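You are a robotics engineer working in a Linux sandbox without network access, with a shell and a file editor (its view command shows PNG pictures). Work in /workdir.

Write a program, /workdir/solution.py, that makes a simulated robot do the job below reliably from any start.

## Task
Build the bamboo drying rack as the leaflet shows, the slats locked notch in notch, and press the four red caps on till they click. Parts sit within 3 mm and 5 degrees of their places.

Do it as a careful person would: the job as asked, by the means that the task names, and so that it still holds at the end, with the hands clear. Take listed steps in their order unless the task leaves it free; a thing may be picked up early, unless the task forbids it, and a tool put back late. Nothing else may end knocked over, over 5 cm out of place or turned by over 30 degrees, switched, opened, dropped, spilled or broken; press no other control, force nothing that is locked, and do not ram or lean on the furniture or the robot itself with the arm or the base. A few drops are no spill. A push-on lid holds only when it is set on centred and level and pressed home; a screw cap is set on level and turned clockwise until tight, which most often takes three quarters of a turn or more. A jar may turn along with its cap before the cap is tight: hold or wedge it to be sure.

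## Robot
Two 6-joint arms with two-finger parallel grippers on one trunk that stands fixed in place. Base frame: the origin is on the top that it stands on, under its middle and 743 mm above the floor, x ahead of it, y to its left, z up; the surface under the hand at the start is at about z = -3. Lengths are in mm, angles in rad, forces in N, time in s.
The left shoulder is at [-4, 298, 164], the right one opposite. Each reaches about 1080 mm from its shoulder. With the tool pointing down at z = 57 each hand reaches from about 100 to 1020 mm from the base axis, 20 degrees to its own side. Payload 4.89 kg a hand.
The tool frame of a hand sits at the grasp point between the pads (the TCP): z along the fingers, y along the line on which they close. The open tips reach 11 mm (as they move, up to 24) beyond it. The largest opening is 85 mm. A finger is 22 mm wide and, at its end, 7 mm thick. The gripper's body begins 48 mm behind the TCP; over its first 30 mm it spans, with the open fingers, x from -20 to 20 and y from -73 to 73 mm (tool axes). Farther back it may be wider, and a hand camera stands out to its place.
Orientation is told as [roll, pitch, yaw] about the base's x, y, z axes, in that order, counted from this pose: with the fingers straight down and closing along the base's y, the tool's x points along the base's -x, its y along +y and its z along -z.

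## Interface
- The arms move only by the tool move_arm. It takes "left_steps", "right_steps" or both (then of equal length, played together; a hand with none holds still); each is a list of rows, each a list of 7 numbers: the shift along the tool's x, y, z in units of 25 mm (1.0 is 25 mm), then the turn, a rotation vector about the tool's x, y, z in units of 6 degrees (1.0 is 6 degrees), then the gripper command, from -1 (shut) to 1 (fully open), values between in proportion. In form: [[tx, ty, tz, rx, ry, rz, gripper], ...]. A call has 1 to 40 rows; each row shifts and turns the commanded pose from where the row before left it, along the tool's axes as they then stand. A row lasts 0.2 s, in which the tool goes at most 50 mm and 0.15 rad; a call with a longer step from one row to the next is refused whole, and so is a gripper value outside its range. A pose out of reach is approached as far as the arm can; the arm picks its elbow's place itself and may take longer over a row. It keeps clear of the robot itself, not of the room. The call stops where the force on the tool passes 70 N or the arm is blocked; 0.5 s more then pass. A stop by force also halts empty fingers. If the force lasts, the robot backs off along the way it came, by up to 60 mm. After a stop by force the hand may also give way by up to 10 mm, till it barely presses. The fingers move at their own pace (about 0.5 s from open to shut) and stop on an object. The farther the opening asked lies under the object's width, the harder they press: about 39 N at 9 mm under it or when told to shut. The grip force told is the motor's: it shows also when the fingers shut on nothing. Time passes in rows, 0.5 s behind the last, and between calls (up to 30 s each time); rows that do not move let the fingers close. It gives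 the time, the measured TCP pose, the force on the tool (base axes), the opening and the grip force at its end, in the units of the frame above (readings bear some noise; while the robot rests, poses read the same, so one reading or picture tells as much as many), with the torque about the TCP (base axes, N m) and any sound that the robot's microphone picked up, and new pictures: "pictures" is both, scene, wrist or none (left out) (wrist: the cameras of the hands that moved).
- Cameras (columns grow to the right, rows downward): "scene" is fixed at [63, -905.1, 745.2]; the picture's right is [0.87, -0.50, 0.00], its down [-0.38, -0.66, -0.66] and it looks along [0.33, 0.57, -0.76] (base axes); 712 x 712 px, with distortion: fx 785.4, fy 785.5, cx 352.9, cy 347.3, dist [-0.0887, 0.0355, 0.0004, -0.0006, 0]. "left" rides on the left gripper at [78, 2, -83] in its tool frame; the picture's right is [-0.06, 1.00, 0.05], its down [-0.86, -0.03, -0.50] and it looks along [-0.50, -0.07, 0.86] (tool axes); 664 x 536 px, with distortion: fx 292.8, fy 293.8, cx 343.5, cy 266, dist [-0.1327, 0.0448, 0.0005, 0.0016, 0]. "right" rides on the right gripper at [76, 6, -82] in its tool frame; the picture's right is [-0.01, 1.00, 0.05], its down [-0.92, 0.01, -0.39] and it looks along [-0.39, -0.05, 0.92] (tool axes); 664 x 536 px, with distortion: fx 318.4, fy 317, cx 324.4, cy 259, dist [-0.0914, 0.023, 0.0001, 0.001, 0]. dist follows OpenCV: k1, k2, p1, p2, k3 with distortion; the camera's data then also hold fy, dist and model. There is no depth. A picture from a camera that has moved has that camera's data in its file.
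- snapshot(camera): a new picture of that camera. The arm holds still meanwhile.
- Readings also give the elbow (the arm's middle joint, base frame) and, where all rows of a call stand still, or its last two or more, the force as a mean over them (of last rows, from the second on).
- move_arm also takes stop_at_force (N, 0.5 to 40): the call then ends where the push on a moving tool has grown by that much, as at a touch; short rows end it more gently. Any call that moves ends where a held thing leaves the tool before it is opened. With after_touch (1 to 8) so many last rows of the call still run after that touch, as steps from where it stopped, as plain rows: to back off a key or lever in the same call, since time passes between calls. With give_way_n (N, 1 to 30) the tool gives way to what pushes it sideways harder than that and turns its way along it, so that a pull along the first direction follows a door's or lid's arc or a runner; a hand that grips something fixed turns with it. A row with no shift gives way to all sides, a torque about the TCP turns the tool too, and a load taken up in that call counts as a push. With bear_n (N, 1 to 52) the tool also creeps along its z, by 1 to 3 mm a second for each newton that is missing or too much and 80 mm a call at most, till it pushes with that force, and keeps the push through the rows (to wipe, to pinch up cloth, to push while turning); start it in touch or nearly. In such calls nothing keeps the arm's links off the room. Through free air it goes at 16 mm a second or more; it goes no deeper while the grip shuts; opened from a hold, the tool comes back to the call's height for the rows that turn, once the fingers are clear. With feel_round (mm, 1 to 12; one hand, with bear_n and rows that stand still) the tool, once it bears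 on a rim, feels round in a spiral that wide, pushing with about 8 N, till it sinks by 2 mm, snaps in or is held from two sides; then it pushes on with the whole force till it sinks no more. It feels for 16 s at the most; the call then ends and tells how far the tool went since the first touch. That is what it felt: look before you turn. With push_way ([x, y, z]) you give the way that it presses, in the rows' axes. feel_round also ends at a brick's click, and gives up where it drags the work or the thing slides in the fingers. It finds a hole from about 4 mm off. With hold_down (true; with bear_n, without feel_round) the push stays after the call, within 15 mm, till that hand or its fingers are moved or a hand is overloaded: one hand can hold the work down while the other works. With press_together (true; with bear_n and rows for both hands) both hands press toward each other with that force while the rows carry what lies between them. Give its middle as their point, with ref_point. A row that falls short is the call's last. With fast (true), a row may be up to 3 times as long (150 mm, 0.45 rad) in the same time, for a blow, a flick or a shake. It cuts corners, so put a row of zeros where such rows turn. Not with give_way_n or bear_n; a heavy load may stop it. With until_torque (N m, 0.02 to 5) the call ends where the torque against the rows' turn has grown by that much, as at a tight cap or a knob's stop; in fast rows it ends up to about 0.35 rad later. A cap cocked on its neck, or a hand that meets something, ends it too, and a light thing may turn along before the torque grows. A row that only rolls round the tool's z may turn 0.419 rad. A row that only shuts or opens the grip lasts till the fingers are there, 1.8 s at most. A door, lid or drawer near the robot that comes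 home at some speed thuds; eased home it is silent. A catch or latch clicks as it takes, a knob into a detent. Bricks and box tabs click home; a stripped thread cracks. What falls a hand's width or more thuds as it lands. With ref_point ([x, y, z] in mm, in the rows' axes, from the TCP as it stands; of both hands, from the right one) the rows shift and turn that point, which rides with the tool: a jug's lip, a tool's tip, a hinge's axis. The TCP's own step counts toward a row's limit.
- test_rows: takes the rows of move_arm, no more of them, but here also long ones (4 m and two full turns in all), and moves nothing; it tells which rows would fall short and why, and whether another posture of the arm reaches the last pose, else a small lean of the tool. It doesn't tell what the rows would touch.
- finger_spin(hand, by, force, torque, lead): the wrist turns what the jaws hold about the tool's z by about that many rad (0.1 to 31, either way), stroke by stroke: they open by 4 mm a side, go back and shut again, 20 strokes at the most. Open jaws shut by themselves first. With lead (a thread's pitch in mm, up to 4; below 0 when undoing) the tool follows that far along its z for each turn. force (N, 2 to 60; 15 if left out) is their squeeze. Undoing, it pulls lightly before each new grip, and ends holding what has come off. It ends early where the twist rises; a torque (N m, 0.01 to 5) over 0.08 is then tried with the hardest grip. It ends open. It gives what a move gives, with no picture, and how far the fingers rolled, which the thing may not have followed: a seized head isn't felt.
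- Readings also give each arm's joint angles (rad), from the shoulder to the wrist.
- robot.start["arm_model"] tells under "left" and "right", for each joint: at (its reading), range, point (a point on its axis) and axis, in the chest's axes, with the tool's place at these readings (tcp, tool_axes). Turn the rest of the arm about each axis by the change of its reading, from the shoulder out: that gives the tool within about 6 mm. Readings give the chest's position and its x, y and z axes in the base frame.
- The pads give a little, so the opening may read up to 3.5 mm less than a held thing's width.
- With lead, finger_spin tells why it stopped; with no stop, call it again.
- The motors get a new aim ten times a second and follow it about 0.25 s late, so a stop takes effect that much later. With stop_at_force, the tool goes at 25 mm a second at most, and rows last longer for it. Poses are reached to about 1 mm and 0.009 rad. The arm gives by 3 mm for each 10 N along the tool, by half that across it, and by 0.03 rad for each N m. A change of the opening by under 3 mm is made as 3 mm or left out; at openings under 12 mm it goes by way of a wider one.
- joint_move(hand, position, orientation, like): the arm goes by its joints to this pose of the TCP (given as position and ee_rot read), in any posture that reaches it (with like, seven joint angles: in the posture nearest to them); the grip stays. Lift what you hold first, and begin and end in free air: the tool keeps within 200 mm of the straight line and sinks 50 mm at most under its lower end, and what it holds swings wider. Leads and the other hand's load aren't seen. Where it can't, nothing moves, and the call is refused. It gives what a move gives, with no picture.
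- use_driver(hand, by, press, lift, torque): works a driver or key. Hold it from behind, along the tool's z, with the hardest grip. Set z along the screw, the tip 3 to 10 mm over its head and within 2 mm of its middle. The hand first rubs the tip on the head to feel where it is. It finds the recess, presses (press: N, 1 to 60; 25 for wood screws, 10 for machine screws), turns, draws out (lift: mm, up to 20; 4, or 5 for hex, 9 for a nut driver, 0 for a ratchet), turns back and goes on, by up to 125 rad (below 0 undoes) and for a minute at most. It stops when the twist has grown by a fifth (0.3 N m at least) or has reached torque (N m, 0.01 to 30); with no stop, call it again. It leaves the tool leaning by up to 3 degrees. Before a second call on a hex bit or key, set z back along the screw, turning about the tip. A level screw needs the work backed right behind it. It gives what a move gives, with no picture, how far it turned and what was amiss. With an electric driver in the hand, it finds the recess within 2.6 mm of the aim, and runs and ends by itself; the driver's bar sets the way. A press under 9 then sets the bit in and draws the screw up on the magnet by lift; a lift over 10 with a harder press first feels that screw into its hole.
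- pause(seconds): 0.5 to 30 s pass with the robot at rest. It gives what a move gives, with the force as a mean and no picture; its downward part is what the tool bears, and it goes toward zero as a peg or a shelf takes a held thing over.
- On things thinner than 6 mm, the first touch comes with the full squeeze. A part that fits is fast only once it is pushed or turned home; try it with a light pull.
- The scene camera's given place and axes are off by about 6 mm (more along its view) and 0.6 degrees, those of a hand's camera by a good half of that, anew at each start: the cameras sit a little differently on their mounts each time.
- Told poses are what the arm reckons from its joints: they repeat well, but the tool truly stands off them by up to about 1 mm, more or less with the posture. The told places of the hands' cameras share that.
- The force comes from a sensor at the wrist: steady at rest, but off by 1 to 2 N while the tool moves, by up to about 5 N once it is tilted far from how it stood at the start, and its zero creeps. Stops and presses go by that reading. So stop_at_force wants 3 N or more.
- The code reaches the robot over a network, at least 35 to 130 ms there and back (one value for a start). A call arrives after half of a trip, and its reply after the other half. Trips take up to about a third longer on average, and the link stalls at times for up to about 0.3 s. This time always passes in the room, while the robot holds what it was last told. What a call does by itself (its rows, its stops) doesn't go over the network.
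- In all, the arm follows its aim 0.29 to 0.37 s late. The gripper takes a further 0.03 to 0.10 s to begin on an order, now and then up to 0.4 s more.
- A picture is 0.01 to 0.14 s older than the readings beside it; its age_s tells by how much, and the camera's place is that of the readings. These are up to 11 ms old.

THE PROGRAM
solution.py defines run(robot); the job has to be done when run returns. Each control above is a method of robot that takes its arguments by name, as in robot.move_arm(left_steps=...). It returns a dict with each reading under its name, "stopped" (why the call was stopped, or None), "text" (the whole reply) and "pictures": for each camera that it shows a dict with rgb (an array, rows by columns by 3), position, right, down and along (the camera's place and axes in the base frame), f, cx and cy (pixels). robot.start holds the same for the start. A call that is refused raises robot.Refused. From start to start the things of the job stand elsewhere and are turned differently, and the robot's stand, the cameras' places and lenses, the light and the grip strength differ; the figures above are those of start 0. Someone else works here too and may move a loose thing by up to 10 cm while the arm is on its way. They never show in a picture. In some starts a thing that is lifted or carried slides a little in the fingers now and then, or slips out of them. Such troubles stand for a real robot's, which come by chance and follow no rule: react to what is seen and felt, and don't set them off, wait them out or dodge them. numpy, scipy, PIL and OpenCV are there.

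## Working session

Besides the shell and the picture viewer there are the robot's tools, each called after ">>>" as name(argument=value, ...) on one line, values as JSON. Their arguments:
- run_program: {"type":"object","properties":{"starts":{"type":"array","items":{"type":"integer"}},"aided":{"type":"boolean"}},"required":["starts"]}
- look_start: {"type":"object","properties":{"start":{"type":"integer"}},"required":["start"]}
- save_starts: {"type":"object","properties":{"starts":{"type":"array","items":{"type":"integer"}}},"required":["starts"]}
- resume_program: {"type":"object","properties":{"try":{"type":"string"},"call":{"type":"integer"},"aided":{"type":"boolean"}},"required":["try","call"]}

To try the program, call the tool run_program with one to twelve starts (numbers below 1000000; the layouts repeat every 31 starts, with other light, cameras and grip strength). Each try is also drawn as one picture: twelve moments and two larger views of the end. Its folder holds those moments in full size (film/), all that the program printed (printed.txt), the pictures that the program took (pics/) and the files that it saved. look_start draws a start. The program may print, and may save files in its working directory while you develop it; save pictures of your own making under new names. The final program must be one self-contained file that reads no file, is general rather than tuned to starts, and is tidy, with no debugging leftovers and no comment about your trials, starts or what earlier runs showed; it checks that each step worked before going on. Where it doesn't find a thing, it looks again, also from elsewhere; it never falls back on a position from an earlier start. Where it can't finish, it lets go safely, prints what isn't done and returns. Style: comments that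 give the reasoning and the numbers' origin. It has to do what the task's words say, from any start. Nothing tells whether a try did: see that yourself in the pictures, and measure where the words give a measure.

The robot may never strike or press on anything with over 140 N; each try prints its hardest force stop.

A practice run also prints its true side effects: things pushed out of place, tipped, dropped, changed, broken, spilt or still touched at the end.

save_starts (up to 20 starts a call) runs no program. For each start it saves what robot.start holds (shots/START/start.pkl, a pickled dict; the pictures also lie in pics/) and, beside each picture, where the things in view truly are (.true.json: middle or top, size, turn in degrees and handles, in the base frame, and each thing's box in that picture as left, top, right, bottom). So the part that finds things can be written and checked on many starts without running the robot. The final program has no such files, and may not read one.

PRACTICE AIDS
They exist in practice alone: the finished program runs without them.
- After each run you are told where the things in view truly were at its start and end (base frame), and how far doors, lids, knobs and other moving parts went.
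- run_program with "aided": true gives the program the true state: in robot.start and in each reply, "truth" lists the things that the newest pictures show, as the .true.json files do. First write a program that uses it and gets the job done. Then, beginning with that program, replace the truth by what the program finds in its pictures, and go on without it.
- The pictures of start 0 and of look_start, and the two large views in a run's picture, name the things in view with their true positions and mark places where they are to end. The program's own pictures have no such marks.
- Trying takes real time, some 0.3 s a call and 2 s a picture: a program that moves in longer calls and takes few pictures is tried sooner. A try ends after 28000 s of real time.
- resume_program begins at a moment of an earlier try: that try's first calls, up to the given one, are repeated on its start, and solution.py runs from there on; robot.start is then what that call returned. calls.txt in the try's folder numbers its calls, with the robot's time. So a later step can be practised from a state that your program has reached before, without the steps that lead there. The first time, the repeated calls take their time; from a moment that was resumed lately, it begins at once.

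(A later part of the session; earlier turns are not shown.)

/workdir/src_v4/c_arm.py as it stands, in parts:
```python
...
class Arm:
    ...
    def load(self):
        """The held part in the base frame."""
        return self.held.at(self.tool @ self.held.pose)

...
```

>>> run_program(starts=[3100,3101,3102,3103,3104,3105,3106,3107])

```text
start 3100: the program ran to its end; ended at 810 s after 326 calls; force stops 0; side effects: none; picture: runs/039_start3100/film.png
truly, at the start (base frame, mm): rack frame middle [280.0, -171.0, 24.0], turned -2.0 degrees; long slat middle [385.0, -307.0, 5.0], turned 6.0 degrees; short slat middle [355.0, -639.0, 5.0], turned 7.0 degrees; long slat middle [403.0, -341.0, 5.0], turned 9.0 degrees; short slat middle [462.0, -501.0, 5.0], turned 1.0 degrees; long slat middle [422.0, -383.0, 5.0], turned -174.0 degrees; short slat middle [396.0, -554.0, 5.0], turned 6.0 degrees; long slat middle [411.0, -581.0, 5.0], turned -174.0 degrees; short slat middle [292.0, 28.0, 5.0], turned 8.0 degrees; top rail middle [269.0, 101.0, 3.0], turned 3.0 degrees; top rail middle [379.0, -460.0, 3.0], turned 12.0 degrees; peg cap middle [468.0, -6.0, 5.0], turned 154.0 degrees; peg cap middle [451.0, 73.0, 5.0], turned -23.0 degrees; peg cap middle [489.0, -167.0, 5.0], turned 97.0 degrees; peg cap middle [456.0, -182.0, 5.0], turned -144.0 degrees; leaflet middle [631.0, -142.0, 130.0], turned -82.0 degrees
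truly, at the end (base frame, mm): rack frame middle [280.0, -171.0, 24.0], turned -2.0 degrees; long slat middle [283.0, -114.0, 16.0], turned -2.0 degrees; short slat middle [209.0, -168.0, 22.0], turned 88.0 degrees; long slat middle [280.0, -152.0, 16.0], turned -2.0 degrees; short slat middle [304.0, -172.0, 22.0], turned 87.0 degrees; long slat middle [279.0, -190.0, 16.0], turned 178.0 degrees; short slat middle [256.0, -170.0, 22.0], turned 87.0 degrees; long slat middle [278.0, -228.0, 16.0], turned -2.0 degrees; short slat middle [351.0, -173.0, 22.0], turned 88.0 degrees; top rail middle [284.0, -75.0, 35.0], turned -2.0 degrees; top rail middle [277.0, -266.0, 35.0], turned -2.0 degrees; peg cap middle [400.0, -80.0, 49.0], turned -175.0 degrees; peg cap middle [167.0, -71.0, 49.0], turned 125.0 degrees; peg cap middle [159.0, -261.0, 49.0], turned 100.0 degrees; peg cap middle [392.0, -271.0, 49.0], turned 167.0 degrees
The rack is built and its four caps are pressed on.

start 3101: the program ran to its end; ended at 3595 s after 1610 calls; force stops 0; side effects: none; picture: runs/039_start3101/film.png
truly, at the start (base frame, mm): rack frame middle [242.0, 23.0, 19.0], turned -97.0 degrees; long slat middle [275.0, -159.0, 0.0], turned -5.0 degrees; short slat middle [359.0, -349.0, 0.0], turned -21.0 degrees; long slat middle [292.0, -193.0, 0.0], turned -7.0 degrees; short slat middle [234.0, -367.0, 0.0], turned -2.0 degrees; long slat middle [264.0, -236.0, 0.0], turned -7.0 degrees; short slat middle [240.0, -411.0, 0.0], turned -6.0 degrees; long slat middle [205.0, -275.0, 0.0], turned -7.0 degrees; short slat middle [390.0, -452.0, 0.0], turned 0.0 degrees; top rail middle [418.0, 289.0, -2.0], turned 171.0 degrees; top rail middle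 [234.0, 261.0, -2.0], turned -5.0 degrees; peg cap middle [420.0, 189.0, 0.0], turned 52.0 degrees; peg cap middle [422.0, 120.0, 0.0], turned -126.0 degrees; peg cap middle [386.0, 44.0, 0.0], turned 95.0 degrees; peg cap middle [396.0, -89.0, 0.0], turned 145.0 degrees; leaflet middle [565.0, -59.0, 125.0], turned -97.0 degrees
truly, at the end (base frame, mm): rack frame middle [243.0, 23.0, 19.0], turned -97.0 degrees; long slat middle [299.0, 16.0, 12.0], turned 83.0 degrees; short slat middle [234.0, -47.0, 17.0], turned -7.0 degrees; long slat middle [261.0, 21.0, 12.0], turned 83.0 degrees; short slat middle [240.0, 0.0, 17.0], turned -7.0 degrees; long slat middle [224.0, 26.0, 12.0], turned 83.0 degrees; short slat middle [245.0, 46.0, 17.0], turned -7.0 degrees; long slat middle [187.0, 30.0, 12.0], turned 83.0 degrees; short slat middle [251.0, 93.0, 17.0], turned -7.0 degrees; top rail middle [149.0, 35.0, 30.0], turned 83.0 degrees; top rail middle [336.0, 12.0, 30.0], turned 83.0 degrees; peg cap middle [164.0, 149.0, 44.0], turned 166.0 degrees; peg cap middle [350.0, 125.0, 44.0], turned -86.0 degrees; peg cap middle [135.0, -79.0, 44.0], turned -30.0 degrees; peg cap middle [322.0, -102.0, 44.0], turned 99.0 degrees; lid middle [315.0, -672.0, 444.0], turned -97.0 degrees
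short slat: the part has slipped out of the fingers
short slat: the right arm stopped: stopped in row 1 (right hand): the arm was blocked; the commanded pose is now the measured one
short slat: the right arm stopped: stopped in row 3 (right hand): the arm was blocked (forearm on something outside); the commanded pose is now the measured one
rail: the part has slipped out of the fingers
cap: the part doesn't lie in the fingers as it was taken
cap: a part doesn't stay upright
cap: the part has slipped out of the fingers
cap: the part has slipped out of the fingers
cap: the part has slipped out of the fingers
cap: a part doesn't stay upright
The rack is built and its four caps are pressed on.

start 3102: the program ran to its end; ended at 831 s after 334 calls; force stops 1, the hardest at 70 N; side effects: none; picture: runs/039_start3102/film.png
truly, at the start (base frame, mm): rack frame middle [282.0, 53.0, 23.0], turned -2.0 degrees; long slat middle [323.0, -153.0, 2.0], turned -3.0 degrees; short slat middle [304.0, -326.0, 2.0], turned -2.0 degrees; long slat middle [321.0, -190.0, 2.0], turned 0.0 degrees; short slat middle [342.0, -388.0, 2.0], turned 178.0 degrees; long slat middle [308.0, -225.0, 2.0], turned 2.0 degrees; short slat middle [355.0, -427.0, 2.0], turned -1.0 degrees; long slat middle [488.0, -301.0, 2.0], turned -11.0 degrees; short slat middle [318.0, -481.0, 2.0], turned -176.0 degrees; top rail middle [340.0, 260.0, -1.0], turned -4.0 degrees; top rail middle [279.0, 216.0, -1.0], turned 0.0 degrees; peg cap middle [463.0, 305.0, 2.0], turned 55.0 degrees; peg cap middle [428.0, -112.0, 2.0], turned -86.0 degrees; peg cap middle [469.0, 101.0, 2.0], turned 98.0 degrees; peg cap middle [341.0, -97.0, 2.0], turned -6.0 degrees; leaflet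 middle [594.0, 10.0, 126.0], turned -93.0 degrees
truly, at the end (base frame, mm): rack frame middle [282.0, 53.0, 23.0], turned -2.0 degrees; long slat middle [284.0, 117.0, 14.0], turned -2.0 degrees; short slat middle [362.0, 51.0, 21.0], turned 88.0 degrees; long slat middle [283.0, 74.0, 14.0], turned -2.0 degrees; short slat middle [309.0, 52.0, 21.0], turned -92.0 degrees; long slat middle [281.0, 32.0, 14.0], turned -2.0 degrees; short slat middle [256.0, 54.0, 21.0], turned 88.0 degrees; long slat middle [280.0, -10.0, 14.0], turned -2.0 degrees; short slat middle [203.0, 56.0, 21.0], turned -92.0 degrees; top rail middle [278.0, -53.0, 35.0], turned -2.0 degrees; top rail middle [286.0, 159.0, 35.0], turned -2.0 degrees; peg cap middle [149.0, -48.0, 51.0], turned -77.0 degrees; peg cap middle [408.0, -57.0, 51.0], turned -92.0 degrees; peg cap middle [415.0, 155.0, 51.0], turned 137.0 degrees; peg cap middle [156.0, 164.0, 51.0], turned 45.0 degrees
The rack is built and its four caps are pressed on.

start 3103: the program ran to its end; ended at 858 s after 345 calls; force stops 0; side effects: none; picture: runs/039_start3103/film.png
truly, at the start (base frame, mm): rack frame middle [302.0, 32.0, 27.0], turned -91.0 degrees; long slat middle [318.0, -142.0, 7.0], turned -1.0 degrees; short slat middle [348.0, -196.0, 7.0], turned 180.0 degrees; long slat middle [461.0, -327.0, 7.0], turned -2.0 degrees; short slat middle [316.0, -354.0, 7.0], turned -15.0 degrees; long slat middle [314.0, -226.0, 7.0], turned -2.0 degrees; short slat middle [240.0, -398.0, 7.0], turned -9.0 degrees; long slat middle [333.0, -282.0, 7.0], turned 8.0 degrees; short slat middle [283.0, -451.0, 7.0], turned -4.0 degrees; top rail middle [338.0, 295.0, 5.0], turned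 8.0 degrees; top rail middle [341.0, 216.0, 5.0], turned -4.0 degrees; peg cap middle [447.0, 171.0, 7.0], turned 102.0 degrees; peg cap middle [446.0, 67.0, 7.0], turned 109.0 degrees; peg cap middle [449.0, 13.0, 7.0], turned -21.0 degrees; peg cap middle [461.0, -67.0, 7.0], turned -152.0 degrees; leaflet middle [588.0, -7.0, 132.0], turned -91.0 degrees
truly, at the end (base frame, mm): rack frame middle [303.0, 32.0, 27.0], turned -91.0 degrees; long slat middle [362.0, 31.0, 19.0], turned 90.0 degrees; short slat middle [303.0, -43.0, 25.0], turned 180.0 degrees; long slat middle [244.0, 32.0, 19.0], turned 89.0 degrees; short slat middle [303.0, 7.0, 25.0], turned 0.0 degrees; long slat middle [323.0, 31.0, 19.0], turned 89.0 degrees; short slat middle [304.0, 57.0, 25.0], turned -1.0 degrees; long slat middle [283.0, 32.0, 19.0], turned 90.0 degrees; short slat middle [304.0, 106.0, 25.0], turned 0.0 degrees; top rail middle [204.0, 33.0, 39.0], turned -90.0 degrees; top rail middle [402.0, 31.0, 39.0], turned -90.0 degrees; peg cap middle [403.0, 152.0, 53.0], turned 151.0 degrees; peg cap middle [205.0, 154.0, 53.0], turned -131.0 degrees; peg cap middle [203.0, -88.0, 53.0], turned -126.0 degrees; peg cap middle [401.0, -90.0, 53.0], turned 158.0 degrees; lid middle [407.0, -662.0, 450.0], turned -91.0 degrees
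The rack is built and its four caps are pressed on.

start 3104: the program ran to its end; ended at 834 s after 334 calls; force stops 0; side effects: none; picture: runs/039_start3104/film.png
truly, at the start (base frame, mm): rack frame middle [327.0, -90.0, 19.0], turned -79.0 degrees; long slat middle [339.0, -286.0, 0.0], turned -1.0 degrees; short slat middle [420.0, -450.0, 0.0], turned 1.0 degrees; long slat middle [340.0, -337.0, 0.0], turned 9.0 degrees; short slat middle [435.0, -416.0, 0.0], turned 3.0 degrees; long slat middle [389.0, -368.0, 0.0], turned 12.0 degrees; short slat middle [369.0, -557.0, 0.0], turned 16.0 degrees; long slat middle [391.0, -508.0, 0.0], turned 12.0 degrees; short slat middle [540.0, -555.0, 0.0], turned 9.0 degrees; top rail middle [297.0, 119.0, -2.0], turned 7.0 degrees; top rail middle [334.0, 86.0, -2.0], turned 6.0 degrees; peg cap middle [445.0, 17.0, 0.0], turned 92.0 degrees; peg cap middle [408.0, -247.0, 0.0], turned 15.0 degrees; peg cap middle [470.0, -57.0, 0.0], turned 99.0 degrees; peg cap middle [493.0, -189.0, 0.0], turned 94.0 degrees; leaflet middle [620.0, -99.0, 125.0], turned -83.0 degrees
truly, at the end (base frame, mm): rack frame middle [328.0, -90.0, 19.0], turned -79.0 degrees; long slat middle [384.0, -80.0, 11.0], turned 101.0 degrees; short slat middle [332.0, -114.0, 17.0], turned 11.0 degrees; long slat middle [346.0, -87.0, 11.0], turned -79.0 degrees; short slat middle [341.0, -160.0, 17.0], turned 11.0 degrees; long slat middle [309.0, -94.0, 11.0], turned 101.0 degrees; short slat middle [324.0, -67.0, 17.0], turned 11.0 degrees; long slat middle [272.0, -101.0, 11.0], turned 101.0 degrees; short slat middle [315.0, -20.0, 17.0], turned 11.0 degrees; top rail middle [235.0, -108.0,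 31.0], turned -79.0 degrees; top rail middle [421.0, -72.0, 31.0], turned 101.0 degrees; peg cap middle [400.0, 42.0, 44.0], turned 147.0 degrees; peg cap middle [256.0, -222.0, 44.0], turned -89.0 degrees; peg cap middle [213.0, 6.0, 44.0], turned -124.0 degrees; peg cap middle [443.0, -187.0, 44.0], turned 60.0 degrees
The rack is built and its four caps are pressed on.

start 3105: the program ran to its end; ended at 952 s after 357 calls; force stops 0; side effects: none; picture: runs/039_start3105/film.png
truly, at the start (base frame, mm): rack frame middle [339.0, -15.0, 20.0], turned -83.0 degrees; long slat middle [371.0, -201.0, 1.0], turned 8.0 degrees; short slat middle [440.0, -379.0, 1.0], turned 7.0 degrees; long slat middle [401.0, -230.0, 1.0], turned 8.0 degrees; short slat middle [387.0, -424.0, 1.0], turned -7.0 degrees; long slat middle [388.0, -308.0, 1.0], turned 5.0 degrees; short slat middle [334.0, -475.0, 1.0], turned -177.0 degrees; long slat middle [403.0, -340.0, 1.0], turned 7.0 degrees; short slat middle [379.0, -530.0, 1.0], turned 15.0 degrees; top rail middle [314.0, 214.0, 0.0], turned 3.0 degrees; top rail middle [468.0, 165.0, 0.0], turned -3.0 degrees; peg cap middle [462.0, 85.0, 1.0], turned 134.0 degrees; peg cap middle [510.0, -62.0, 1.0], turned 28.0 degrees; peg cap middle [489.0, -14.0, 1.0], turned 115.0 degrees; peg cap middle [500.0, -128.0, 1.0], turned 11.0 degrees; leaflet middle [636.0, -76.0, 126.0], turned -80.0 degrees
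truly, at the end (base frame, mm): rack frame middle [340.0, -15.0, 20.0], turned -83.0 degrees; long slat middle [397.0, -8.0, 13.0], turned 97.0 degrees; short slat middle [350.0, -85.0, 18.0], turned 7.0 degrees; long slat middle [359.0, -13.0, 13.0], turned 97.0 degrees; short slat middle [344.0, -38.0, 18.0], turned 7.0 degrees; long slat middle [322.0, -17.0, 13.0], turned 97.0 degrees; short slat middle [338.0, 8.0, 18.0], turned -173.0 degrees; long slat middle [285.0, -22.0, 13.0], turned 97.0 degrees; short slat middle [332.0, 56.0, 18.0], turned 7.0 degrees; top rail middle [247.0, -26.0, 32.0], turned -83.0 degrees; top rail middle [435.0, -2.0, 32.0], turned -83.0 degrees; peg cap middle [419.0, 112.0, 45.0], turned -174.0 degrees; peg cap middle [232.0, 87.0, 45.0], turned 165.0 degrees; peg cap middle [262.0, -141.0, 45.0], turned -102.0 degrees; peg cap middle [449.0, -117.0, 45.0], turned -22.0 degrees
cap: the part doesn't lie in the fingers as it was taken
The rack is built and its four caps are pressed on.

start 3106: the program ran to its end; ended at 863 s after 346 calls; force stops 0; side effects: none; picture: runs/039_start3106/film.png
truly, at the start (base frame, mm): rack frame middle [197.0, 49.0, 27.0], turned -89.0 degrees; long slat middle [231.0, -126.0, 8.0], turned -177.0 degrees; short slat middle [305.0, -299.0, 8.0], turned 11.0 degrees; long slat middle [345.0, -445.0, 8.0], turned 3.0 degrees; short slat middle [343.0, -356.0, 8.0], turned -2.0 degrees; long slat middle [363.0, 290.0, 8.0], turned -3.0 degrees; short slat middle [342.0, -210.0, 8.0], turned 0.0 degrees; long slat middle [251.0, -253.0, 8.0], turned 6.0 degrees; short slat middle [365.0, -172.0, 8.0], turned -4.0 degrees; top rail middle [356.0, -397.0,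 6.0], turned 175.0 degrees; top rail middle [315.0, 249.0, 6.0], turned -1.0 degrees; peg cap middle [412.0, 189.0, 8.0], turned 104.0 degrees; peg cap middle [363.0, 320.0, 8.0], turned -167.0 degrees; peg cap middle [411.0, -15.0, 8.0], turned 47.0 degrees; peg cap middle [402.0, -65.0, 8.0], turned 172.0 degrees; leaflet middle [592.0, -16.0, 132.0], turned -89.0 degrees
truly, at the end (base frame, mm): rack frame middle [196.0, 48.0, 27.0], turned -89.0 degrees; long slat middle [254.0, 49.0, 19.0], turned -89.0 degrees; short slat middle [196.0, 73.0, 25.0], turned 1.0 degrees; long slat middle [137.0, 48.0, 19.0], turned -89.0 degrees; short slat middle [194.0, 122.0, 25.0], turned 1.0 degrees; long slat middle [215.0, 48.0, 19.0], turned -89.0 degrees; short slat middle [197.0, 24.0, 25.0], turned 1.0 degrees; long slat middle [176.0, 48.0, 19.0], turned 91.0 degrees; short slat middle [197.0, -25.0, 25.0], turned 1.0 degrees; top rail middle [98.0, 47.0, 39.0], turned -89.0 degrees; top rail middle [294.0, 50.0, 39.0], turned -89.0 degrees; peg cap middle [292.0, 169.0, 53.0], turned 154.0 degrees; peg cap middle [96.0, 166.0, 53.0], turned -56.0 degrees; peg cap middle [100.0, -72.0, 53.0], turned -102.0 degrees; peg cap middle [295.0, -69.0, 53.0], turned 121.0 degrees
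The rack is built and its four caps are pressed on.

start 3107: the program ran to its end; ended at 1559 s after 588 calls; force stops 1, the hardest at 77 N; side effects: none; picture: runs/039_start3107/film.png
truly, at the start (base frame, mm): rack frame middle [345.0, -124.0, 26.0], turned -82.0 degrees; long slat middle [385.0, -284.0, 6.0], turned 10.0 degrees; short slat middle [373.0, -340.0, 6.0], turned -174.0 degrees; long slat middle [316.0, -507.0, 6.0], turned 174.0 degrees; short slat middle [421.0, -455.0, 6.0], turned 2.0 degrees; long slat middle [434.0, -369.0, 6.0], turned 9.0 degrees; short slat middle [421.0, -402.0, 6.0], turned 11.0 degrees; long slat middle [432.0, -568.0, 6.0], turned 14.0 degrees; short slat middle [583.0, -484.0, 6.0], turned 16.0 degrees; top rail middle [395.0, 144.0, 4.0], turned 5.0 degrees; top rail middle [336.0, 84.0, 4.0], turned -4.0 degrees; peg cap middle [532.0, -90.0, 6.0], turned 129.0 degrees; peg cap middle [561.0, -267.0, 6.0], turned 166.0 degrees; peg cap middle [518.0, 49.0, 6.0], turned -160.0 degrees; peg cap middle [495.0, -152.0, 6.0], turned 85.0 degrees; leaflet middle [666.0, -129.0, 131.0], turned -82.0 degrees
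truly, at the end (base frame, mm): rack frame middle [356.0, -113.0, 26.0], turned -82.0 degrees; long slat middle [416.0, -106.0, 18.0], turned 98.0 degrees; short slat middle [346.0, -40.0, 24.0], turned 8.0 degrees; long slat middle [336.0, -116.0, 18.0], turned 98.0 degrees; short slat middle [360.0, -139.0, 24.0], turned 8.0 degrees; long slat middle [376.0, -111.0, 18.0], turned 98.0 degrees; short slat middle [367.0, -188.0, 24.0], turned 8.0 degrees; long slat middle [297.0, -122.0, 18.0], turned 98.0 degrees; short slat middle [353.0, -89.0, 24.0], turned 8.0 degrees; top rail middle [257.0, -128.0, 38.0], turned -82.0 degrees; top rail middle [455.0, -100.0, 38.0], turned -82.0 degrees; peg cap middle [439.0, 20.0, 52.0], turned -179.0 degrees; peg cap middle [274.0, -247.0, 52.0], turned 51.0 degrees; peg cap middle [241.0, -7.0, 52.0], turned -122.0 degrees; peg cap middle [472.0, -220.0, 52.0], turned 44.0 degrees
long slat: the part has slipped out of the fingers
short slat: the part has slipped out of the fingers
cap: the part has slipped out of the fingers
cap: the right arm stopped: stopped in row 3 (right hand): the force on the tool passed its limit at 77 N (the readings are from after the stop); the commanded pose is now the measured one
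The rack is built and its four caps are pressed on.
```

```bash
cd /workdir; cat runs/039_start3101/pics/005_left.json 2>/dev/null | head -c 700; echo; cat > dev/tl.py <<'EOF'
import json,glob,sys,numpy as np
d=glob.glob('/workdir/runs/'+sys.argv[1])[0];a,b=map(int,sys.argv[2:4])
fs=sorted(glob.glob(d+'/pics/*_[lr]*.json'),key=lambda f:int(f.split('/')[-1].split('_')[0]));out=[];S=0
for f in fs:
    n=int(f.split('/')[-1].split('_')[0]);j=json.load(open(f));p=j['position']
    if a<=n<=b:
        if p[2]>400:
            if not S: out.append('|SURVEY %d|'%n)
            S=1
        else: S=0;out.append('%d%s(%d,%d,%d)'%(n,f.split('_')[-1][0],*p))
print(' '.join(out))
EOF
python3 dev/tl.py 039_start3101 100 480
```

```text
{"position": [399.7, 170.2, 429.8], "right": [-0.997, 0.0342, 0.069], "down": [0.0456, 0.9844, 0.1702], "along": [-0.0622, 0.1728, -0.983], "f": 341.8, "cx": 323.9, "cy": 258.2, "fy": 341.8, "dist": [-0.147, 0.033, 0.0028, -0.0004, 0], "model": "radial", "age_s": 0.103}
109r(249,-62,213) 113r(143,-218,209) 115r(145,-217,130) 118r(211,-58,183) 130r(210,-56,213) 136r(182,-270,228) 138r(191,-270,149) 149r(154,-145,209) 150r(155,-145,131) 154r(174,-52,184) 166r(174,-51,213) 170r(274,-314,221) 172r(279,-317,142) 173r(281,-317,143) 176r(169,-36,198) 190r(152,-33,212) 196r(195,-337,223) 197r(204,-331,147) 208r(185,-147,221) 209r(184,-147,222) 210r(191,-148,143) 214r(173,10,199) 228r(158,12,213) 234r(234,-388,211) 235r(238,-384,134) 246r(183,-146,221) 247r(189,-146,143) 250r(179,58,198) 256r(178,58,199) 268r(164,60,213) 274r(319,-410,207) 275r(322,-403,131) |SURVEY 284| 308r(345,-327,208) 311r(237,-289,208) 313r(234,-435,208) 315r(233,-433,209) 317r(341,-501,207) 323r(257,-419,202) 324r(257,-415,125) 328r(273,-252,156) |SURVEY 349| 374r(183,-147,222) 375r(189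,-148,144) 378r(183,104,199) 385r(182,105,200) 386r(183,104,198) 395r(169,105,212) 400r(359,247,202) 401r(361,247,122) 405r(387,247,176) |SURVEY 411| 434l(278,346,210) 436l(224,335,210) 438l(123,243,211) 441l(168,148,211) 443l(273,131,211) 449l(188,246,211) 450l(190,246,133) 453l(244,-70,154) 471r(318,-49,209) 473r(209,-60,208) 475r(157,-156,209) 477r(205,-254,208) 480r(313,-271,208)
```

```bash
cd /workdir && sed -n 262,345p runs/039_start3101/calls.txt | awk '{printf "%s:%s%s ", $1,$2,substr($4,1,1)}'; echo; ls runs/039_start3101/pics/ | grep png | sort -n | awk -F_ '$1>320 && $1<372' | tr '\n' ' '
```

```text
262:655.6m 263:655.8t 264:657.8m 265:678.7t 266:687.1m 267:687.4t 268:690.9m 269:691.1t 270:694.7m 271:694.9t 272:698.5m 273:698.7t 274:702.3m 275:704.4t 276:710.1m 277:710.2t 278:710.4t 279:710.5t 280:714.2m 281:716.6m 282:722.4m 283:724.0m 284:728.4m 285:734.6m 286:736.1m 287:744.9m 288:747.7m 289:749.2m 290:750.8m 291:752.2m 292:754.0m 293:756.2m 294:760.0m 295:760.1t 296:762.4m 297:766.0m 298:769.6m 299:771.1m 300:772.5m 301:773.9m 302:775.2m 303:775.4t 304:781.0m 305:781.1t 306:783.3m 307:784.9m 308:790.2m 309:790.3t 310:794.3m 311:794.4t 312:796.6m 313:796.8t 314:798.9m 315:799.1t 316:801.5m 317:801.6t 318:803.4m 319:803.6t 320:805.4m 321:805.5t 322:807.7m 323:807.9t 324:809.8m 325:819.3t 326:819.5t 327:819.6t 328:825.2m 329:827.5m 330:833.5m 331:835.1m 332:839.3m 333:841.2m 334:843.6m 335:845.2m 336:851.3m 337:853.9m 338:855.9m 339:857.5m 340:859.5m 341:861.9m 342:867.4m 343:868.9m 344:870.3m 345:872.1m 
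323_right.png 324_right.png 328_right.png 349_left.png 351_left.png 352_left.png 355_right.png 357_right.png 359_right.png 361_right.png 363_right.png 366_right.png 368_right.png 370_right.png 
```

```bash
cd /workdir && cat > solution.py <<'EOF'
def run(robot):
    print("; ".join(l for l in robot.start["text"].split("\n") if not l.startswith("chest") and "torque" not in l and "grasp" not in l))
EOF
```

```text
(no output)
```

>>> resume_program(try="039_start3101", call=293)

```text
start 3101: the program ran to its end; ended at 756 s after 0 calls; force stops 0; side effects: lat short3 is still touched; picture: runs/040_start3101/film.png
truly, at the start (base frame, mm): rack frame middle [242.0, 23.0, 19.0], turned -97.0 degrees; long slat middle [275.0, -159.0, 0.0], turned -5.0 degrees; short slat middle [359.0, -349.0, 0.0], turned -21.0 degrees; long slat middle [292.0, -193.0, 0.0], turned -7.0 degrees; short slat middle [234.0, -367.0, 0.0], turned -2.0 degrees; long slat middle [264.0, -236.0, 0.0], turned -7.0 degrees; short slat middle [240.0, -411.0, 0.0], turned -6.0 degrees; long slat middle [205.0, -275.0, 0.0], turned -7.0 degrees; short slat middle [390.0, -452.0, 0.0], turned 0.0 degrees; top rail middle [418.0, 289.0, -2.0], turned 171.0 degrees; top rail middle [234.0, 261.0, -2.0], turned -5.0 degrees; peg cap middle [420.0, 189.0, 0.0], turned 52.0 degrees; peg cap middle [422.0, 120.0, 0.0], turned -126.0 degrees; peg cap middle [386.0, 44.0, 0.0], turned 95.0 degrees; peg cap middle [396.0, -89.0, 0.0], turned 145.0 degrees; leaflet middle [565.0, -59.0, 125.0], turned -97.0 degrees
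truly, at the end (base frame, mm): rack frame middle [243.0, 23.0, 19.0], turned -97.0 degrees; long slat middle [299.0, 16.0, 12.0], turned 83.0 degrees; short slat middle [234.0, -47.0, 17.0], turned -7.0 degrees; long slat middle [261.0, 21.0, 12.0], turned 83.0 degrees; short slat middle [240.0, 0.0, 17.0], turned -7.0 degrees; long slat middle [224.0, 26.0, 12.0], turned 83.0 degrees; short slat middle [245.0, 46.0, 17.0], turned -7.0 degrees; long slat middle [187.0, 30.0, 12.0], turned 83.0 degrees; short slat middle [319.0, -181.0, 80.0], turned 0.0 degrees; top rail middle [418.0, 289.0, -2.0], turned 171.0 degrees; top rail middle [234.0, 261.0, -2.0], turned -5.0 degrees; peg cap middle [420.0, 189.0, 0.0], turned 52.0 degrees; peg cap middle [422.0, 120.0, 0.0], turned -126.0 degrees; peg cap middle [386.0, 44.0, 0.0], turned 95.0 degrees; peg cap middle [396.0, -89.0, 0.0], turned 145.0 degrees; leaflet middle [565.0, -59.0, 125.0], turned -97.0 degrees
t: 756.2; left_position: [282.0, -167.2, 93.8]; left_ee_rot: [-0.785, 0.002, 0.002]; left_force: [-0.2, 1.1, 1.7]; left_gripper_width: 11.2; left_joint angles: [0.792, 0.436, 0.0, 2.196, 3.25, 1.052, 0.965]; left_elbow: [180.8, 287.1, 549.0]; right_position: [353.4, -215.2, 140.2]; right_ee_rot: [0.78, 0.0, 0.001]; right_force: [1.6, 0.8, 1.1]; right_gripper_width: 23.1; right_joint angles: [-0.353, -0.386, 0.0, 2.531, 1.815, 0.85, -0.48]; right_elbow: [-87.9, -358.1, 558.0]; right joints allow a turn about the tool's z of: [3.491, -2.443]; the right forearm leant on something, up to 27 N; stops so far: 2; stopped in row 3 (right hand): the arm was blocked (forearm on something outside); the commanded pose is now the measured one
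```

```bash
cd /workdir && cp solution.py dev/printtext.py && cp dev/final_v4.py solution.py && md5sum solution.py && ls runs/040_start3101/film runs/040_start3101/pics | head -30; python3 - <<'EOF'
from PIL import Image
im=Image.open('/workdir/runs/040_start3101/film.png');w,h=im.size;im.crop((0,h-400,w,h)).save('/workdir/v/m.png')
EOF
grep -h -i "leant\|blocked" runs/*/say.txt | cut -c1-200; grep -l -i "leant\|blocked" runs/*/say.txt runs/*/printed.txt
```

```text
63ef52db839c890c821218c4f9ec8ddf  solution.py
runs/040_start3101/film:
00_0s.png
01_28s.png
02_53s.png
03_86s.png
04_142s.png
05_192s.png
06_258s.png
07_323s.png
08_401s.png
09_496s.png
10_614s.png
11_756s.png
#151    ! 363.60 ['the right forearm leant on something, up to 100 N', 'hardest press of base, trunk or arm so far: 84 N', 'stopped in row 12 (right hand): the arm was blocked (forearm on something ou
#151 the right arm stopped: stopped in row 12 (right hand): the arm was blocked (forearm on something outside); the commanded pose is now the measured one
#166    ! 411.30 ['the right forearm leant on something, up to 25 N', 'hardest press of base, trunk or arm so far: 84 N', 'stopped in row 16 (right hand): the arm was blocked (forearm on something out
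#166 the right arm stopped: stopped in row 16 (right hand): the arm was blocked (forearm on something outside); the commanded pose is now the measured one
#167    ! 413.20 ['the right forearm leant on something, up to 43 N', 'hardest press of base, trunk or arm so far: 84 N', 'stopped in row 3 (right hand): the arm was blocked; the commanded pose is now
<run_path>.Trouble: the right arm stopped: stopped in row 16 (right hand): the arm was blocked (forearm on something outside); the commanded pose is now the measured one
<run_path>.Trouble: the right arm stopped: stopped in row 3 (right hand): the arm was blocked; the commanded pose is now the measured one
#1    ! 1.70 ['the right forearm leant on something, up to 46 N', 'stopped in row 5 (right hand): the arm was blocked; the commanded pose is now the measured one']
runs/013_start3/say.txt
runs/016_start39/say.txt
runs/013_start3/printed.txt
runs/016_start39/printed.txt
runs/039_start3101/printed.txt
runs/040_start3101/printed.txtls: cannot access 'runs/040_start3101/pics': No such file or directory
```

View /workdir/v/m.png

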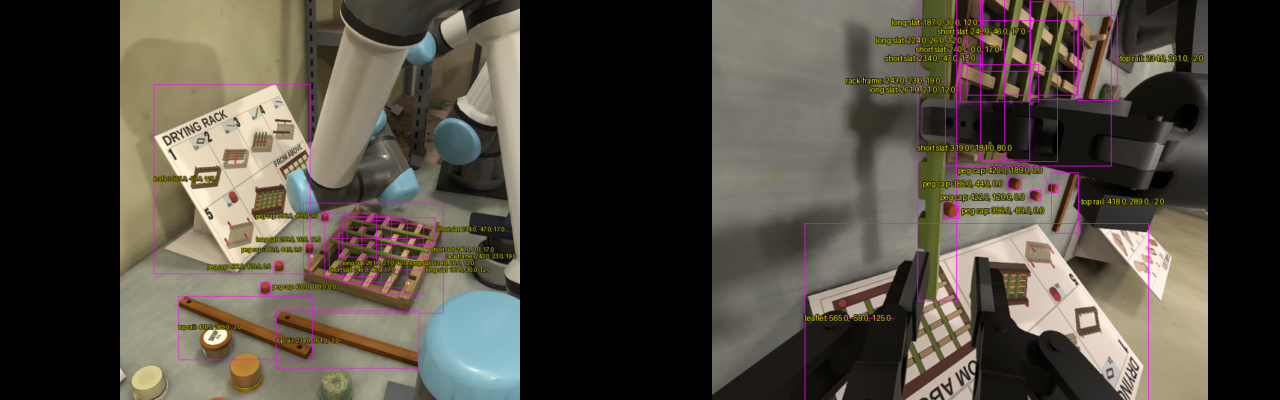

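```bash
cd /workdir && wc -l src/*.py solution.py && md5sum solution.py && cat src/a_geometry.py
```

```text
   224 src/a_geometry.py
   502 src/b_vision.py
   221 src/c_arm.py
   839 src/d_job.py
    47 src/z_dev.py
  1760 solution.py
  3593 total
63ef52db839c890c821218c4f9ec8ddf  solution.py
"""Builds the bamboo drying rack in the leaflet's order: four long slats with their notches up, four
short ones across them with their notches down, two rails over the pegs, and a red cap on each peg.

The hand cameras survey the table, and models of the parts are fitted to the edges in their pictures.
The frame also serves to calibrate the cameras; a touch gives the table's height. Each part is then
looked at, taken, measured in the fingers together with its seat, lowered by feel and pressed home,
and its height is felt. After any trouble the hands are freed, the table is surveyed anew, fallen
parts are stood up, and the step is tried again.
"""

import functools
import itertools

import cv2
import numpy as np
from scipy.spatial.transform import Rotation

# ------------------------------------------------------------------ poses
# A pose is a 4 x 4 matrix; lengths are in mm, angles in rad.

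UP = np.array([0.0, 0.0, 1.0])


def shift(x=0.0, y=0.0, z=0.0):
    pose = np.eye(4)
    pose[:3, 3] = x, y, z
    return pose


def turn(x=0.0, y=0.0, z=0.0):
    pose = np.eye(4)
    pose[:3, :3] = cv2.Rodrigues(np.array([x, y, z], float))[0]
    return pose


def turn_about(point, x=0.0, y=0.0, z=0.0):
    return shift(*point) @ turn(x, y, z) @ shift(*np.negative(point))


def inverse(pose):
    return np.linalg.inv(pose)


def apply(pose, points):
    return np.asarray(points, float) @ pose[:3, :3].T + pose[:3, 3]


def rotvec(pose):
    return Rotation.from_matrix(pose[:3, :3]).as_rotvec()


def heading(pose):
    return np.arctan2(pose[1, 0], pose[0, 0])


def wrap(angle):
    return (angle + np.pi) % (2 * np.pi) - np.pi


def norm(vectors):
    return np.linalg.norm(vectors, axis=-1)


def flat(x, y, z, yaw):
    return shift(x, y, z) @ turn(z=yaw)


def corners(low, high):
    return np.array(list(itertools.product(*zip(low, high))), float)


DOWN = np.diag([-1.0, 1.0, -1.0, 1.0])  # the tool's axes at roll = pitch = yaw = 0


def tip_reach(opening):
    """How far the finger tips stand beyond the TCP: they swing on an arc, 11 mm open, 24 shut."""
    return np.sqrt(57.5 ** 2 - (opening / 2 - 5.7) ** 2) - 33.4


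# ------------------------------------------------------------------ the kit
# Sizes are those of a kit whose frame is 280 x 220 mm, measured on close pictures of the
# parts. A kit differs from it by one common factor, which the program measures.
# A part's origin is the middle of its underside; its x runs along its length.

SIZE = {"frame": (280, 220, 56), "long": (269, 12, 16), "short": (209, 12, 16),
        "rail": (280, 20, 12), "cap": (18, 18, 16)}
LONG_SEATS = (-60, -20, 20, 60)  # y of the pockets in the frame's short sides
SHORT_SEATS = (-75, -25, 25, 75)  # x of the pockets in its long sides
PEG_X, PEG_Y = 122, 100
SEAT_Z = {"long": 12, "short": 18, "rail": 34, "cap": 46}  # a seated part's underside
MOUTH_Z = {"long": 28, "short": 34, "rail": 56, "cap": 56}  # where it first meets its seat
NOTCH = 6.7  # half the width of a notch or pocket, to the middle of its chamfer


def teeth(half_length, notches):
    """The stretches of a bar that are left between its notches."""
    cuts = [-half_length] + [n + side * NOTCH for n in notches for side in (-1, 1)] + [half_length]
    return list(zip(cuts[::2], cuts[1::2]))


def boxes_of(kind):
    """A part as a union of boxes, each a lower and an upper corner."""
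    if kind == "frame":
        half = [[(-140, 90, 0), (140, 110, 18)], [(-140, 105, 0), (140, 110, 34)],
                [(120, -90, 0), (140, 90, 12)], [(135, -90, 0), (140, 90, 28)]]
        half += [[(a, 90, 0), (b, 105, 34)] for a, b in teeth(140, SHORT_SEATS)]
        half += [[(120, a, 0), (135, b, 28)] for a, b in teeth(90, LONG_SEATS)]
        half = np.array(half, float)
        return np.sort(np.concatenate([half, half * [-1, -1, 1]]), axis=1)
    x, y, z = np.array(SIZE[kind]) / [2, 2, 1]
    if kind == "long":
        return np.array([[(-x, -y, 0), (x, y, 11)]]
                        + [[(a, -y, 11), (b, y, z)] for a, b in teeth(x, SHORT_SEATS)])
    if kind == "short":
        return np.array([[(-x, -y, 5), (x, y, z)]]
                        + [[(a, -y, 0), (b, y, 5)] for a, b in teeth(x, LONG_SEATS)])
    return np.array([[(-x, -y, 0), (x, y, z)]])


def within(boxes, points):
    return ((points[:, None] > boxes[:, 0]) & (points[:, None] < boxes[:, 1])).all(2).any(1)


def ring(radius, z, count=24):
    angles = np.arange(count) * 2 * np.pi / count
    return np.c_[radius * np.cos(angles), radius * np.sin(angles), np.full(count, z)]


def edges_of(kind):
    """Points on the part's convex edges, each with the normals of the two faces that meet there."""
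    boxes, axes, found = boxes_of(kind), np.eye(3), []
    for index, box in enumerate(boxes):
        for along, i, j in itertools.product(range(3), (0, 1), (0, 1)):
            u, v = (along + 1) % 3, (along + 2) % 3
            first, second = axes[u] * (2 * i - 1), axes[v] * (2 * j - 1)
            low, high = box[:, along]
            points = np.zeros((int(np.sqrt(high - low) * 1.3 + (high - low) / 12), 3))
            points[:, along] = np.linspace(low + 2.05, high - 2.05, len(points))
            points[:, u], points[:, v] = box[i, u], box[j, v]
            bare = ~within(boxes[:index], points - 0.1 * (first + second))
            if kind != "frame" and along == 1:  # a notch's lips are bevelled, so they show no one edge
                bare &= abs(points[:, 0]) == SIZE[kind][0] / 2
            for probe in (first - second, second - first, first + second):
                bare &= ~within(boxes, points + 0.1 * probe)
            found += [(point, first, second) for point in points[bare]]
    if kind == "rail":
        for x, spoke in itertools.product((-PEG_X, PEG_X), ring(1, 0, 12)):
            found.append((spoke * HOLE_RADIUS + [x, 0, SIZE[kind][2]], UP, -spoke))
    return np.array(found).transpose(1, 0, 2)


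HOLE_RADIUS = 4.2
BOXES = {kind: boxes_of(kind) for kind in SIZE}
EDGES = {kind: edges_of(kind) for kind in SIZE}
PEGS = [[(x - 4, y - 4, 34), (x + 4, y + 4, 56)] for x in (-PEG_X, PEG_X) for y in (-PEG_Y, PEG_Y)]
SOLIDS = dict(BOXES, frame=np.concatenate([BOXES["frame"], PEGS]))
CAP_SKIN = np.concatenate([ring(8.5, 0), ring(8.9, 0.7), ring(8.9, 14), ring(7, 16)])  # a bevelled drum


class Body:
    """A part of the kit, or the frame, at a pose."""

    def __init__(self, kind, pose, scale):
        self.kind, self.pose, self.scale = kind, pose, scale
        # The share of its edges in view that the last fit found. A wrong pose can still line up with
        # one side of a part, so a fit is believed from about a half on.
        self.match = 0.0
        self.spread = np.full(6, np.inf)  # that fit's uncertainty, in the body's own axes

    @property
    def size(self):
        return np.array(SIZE[self.kind]) * self.scale

    @property
    def middle(self):
        return apply(self.pose, [0, 0, self.size[2] / 2])

    @property
    def ends(self):
        length, _, height = self.size
        return apply(self.pose, [[-length / 2, 0, height / 2], [length / 2, 0, height / 2]])

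    def footing(self, quarters=None):
        """In the part's axes: the middle of the face that it lies on after so many quarter turns from
        upright (as it lies now, if left out), with z pointing up through the part. A bar rolls about
        its length, a cap tips about a diameter."""
        angle = (self.stance if quarters is None else quarters) * np.pi / 2
        tumble = turn(y=angle) if self.kind == "cap" else turn(x=angle)
        return shift(z=self.size[2] / 2) @ tumble @ shift(z=-abs(tumble[:3, 2]) @ self.size / 2)

    @property
    def stance(self):
        """By how many quarter turns the part has tumbled from upright."""
        return max(range(4), key=lambda quarters: (self.pose @ self.footing(quarters))[2, 2])

    def at(self, pose):
        return Body(self.kind, pose, self.scale)

    def place(self, points):
        return apply(self.pose, np.asarray(points) * self.scale)

    def hulls(self):
        if self.kind == "cap":
            return [self.place(CAP_SKIN)]
        return [self.place(corners(*box)) for box in SOLIDS[self.kind]]

    def hides(self, eye, points):
        """Which points this body hides from the eye (the slab test of rays against boxes)."""
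        local = inverse(self.pose)
        eye, points = apply(local, eye) / self.scale, apply(local, points) / self.scale
        boxes = BOXES[self.kind] + np.array([[0.15], [-0.15]])  # so that no edge hides itself
        reach = (boxes - eye)[None] / (points - eye + 1e-9)[:, None, None]
        enter, leave = reach.min(2).max(2), reach.max(2).min(2)
        return ((enter < leave) & (enter < 1) & (leave > 0)).any(1)

    def gap(self, points, radii=0):
        """The least distance from this body of these points, or of balls around them."""
        local, boxes = apply(inverse(self.pose), points)[:, None], SOLIDS[self.kind] * self.scale
        return (norm(local - local.clip(boxes[:, 0], boxes[:, 1])).min(1) - radii).min()

    def overlaps(self, other):
        """Does the other lie along this body and mostly within it, so that they can't both be there?"""
        points = (np.linspace(*other.ends, 7)[1:-1] - self.middle) @ self.pose[:3, :3]
        return (abs(points) < self.size / 2 + 4).all(1).sum() >= 3
```

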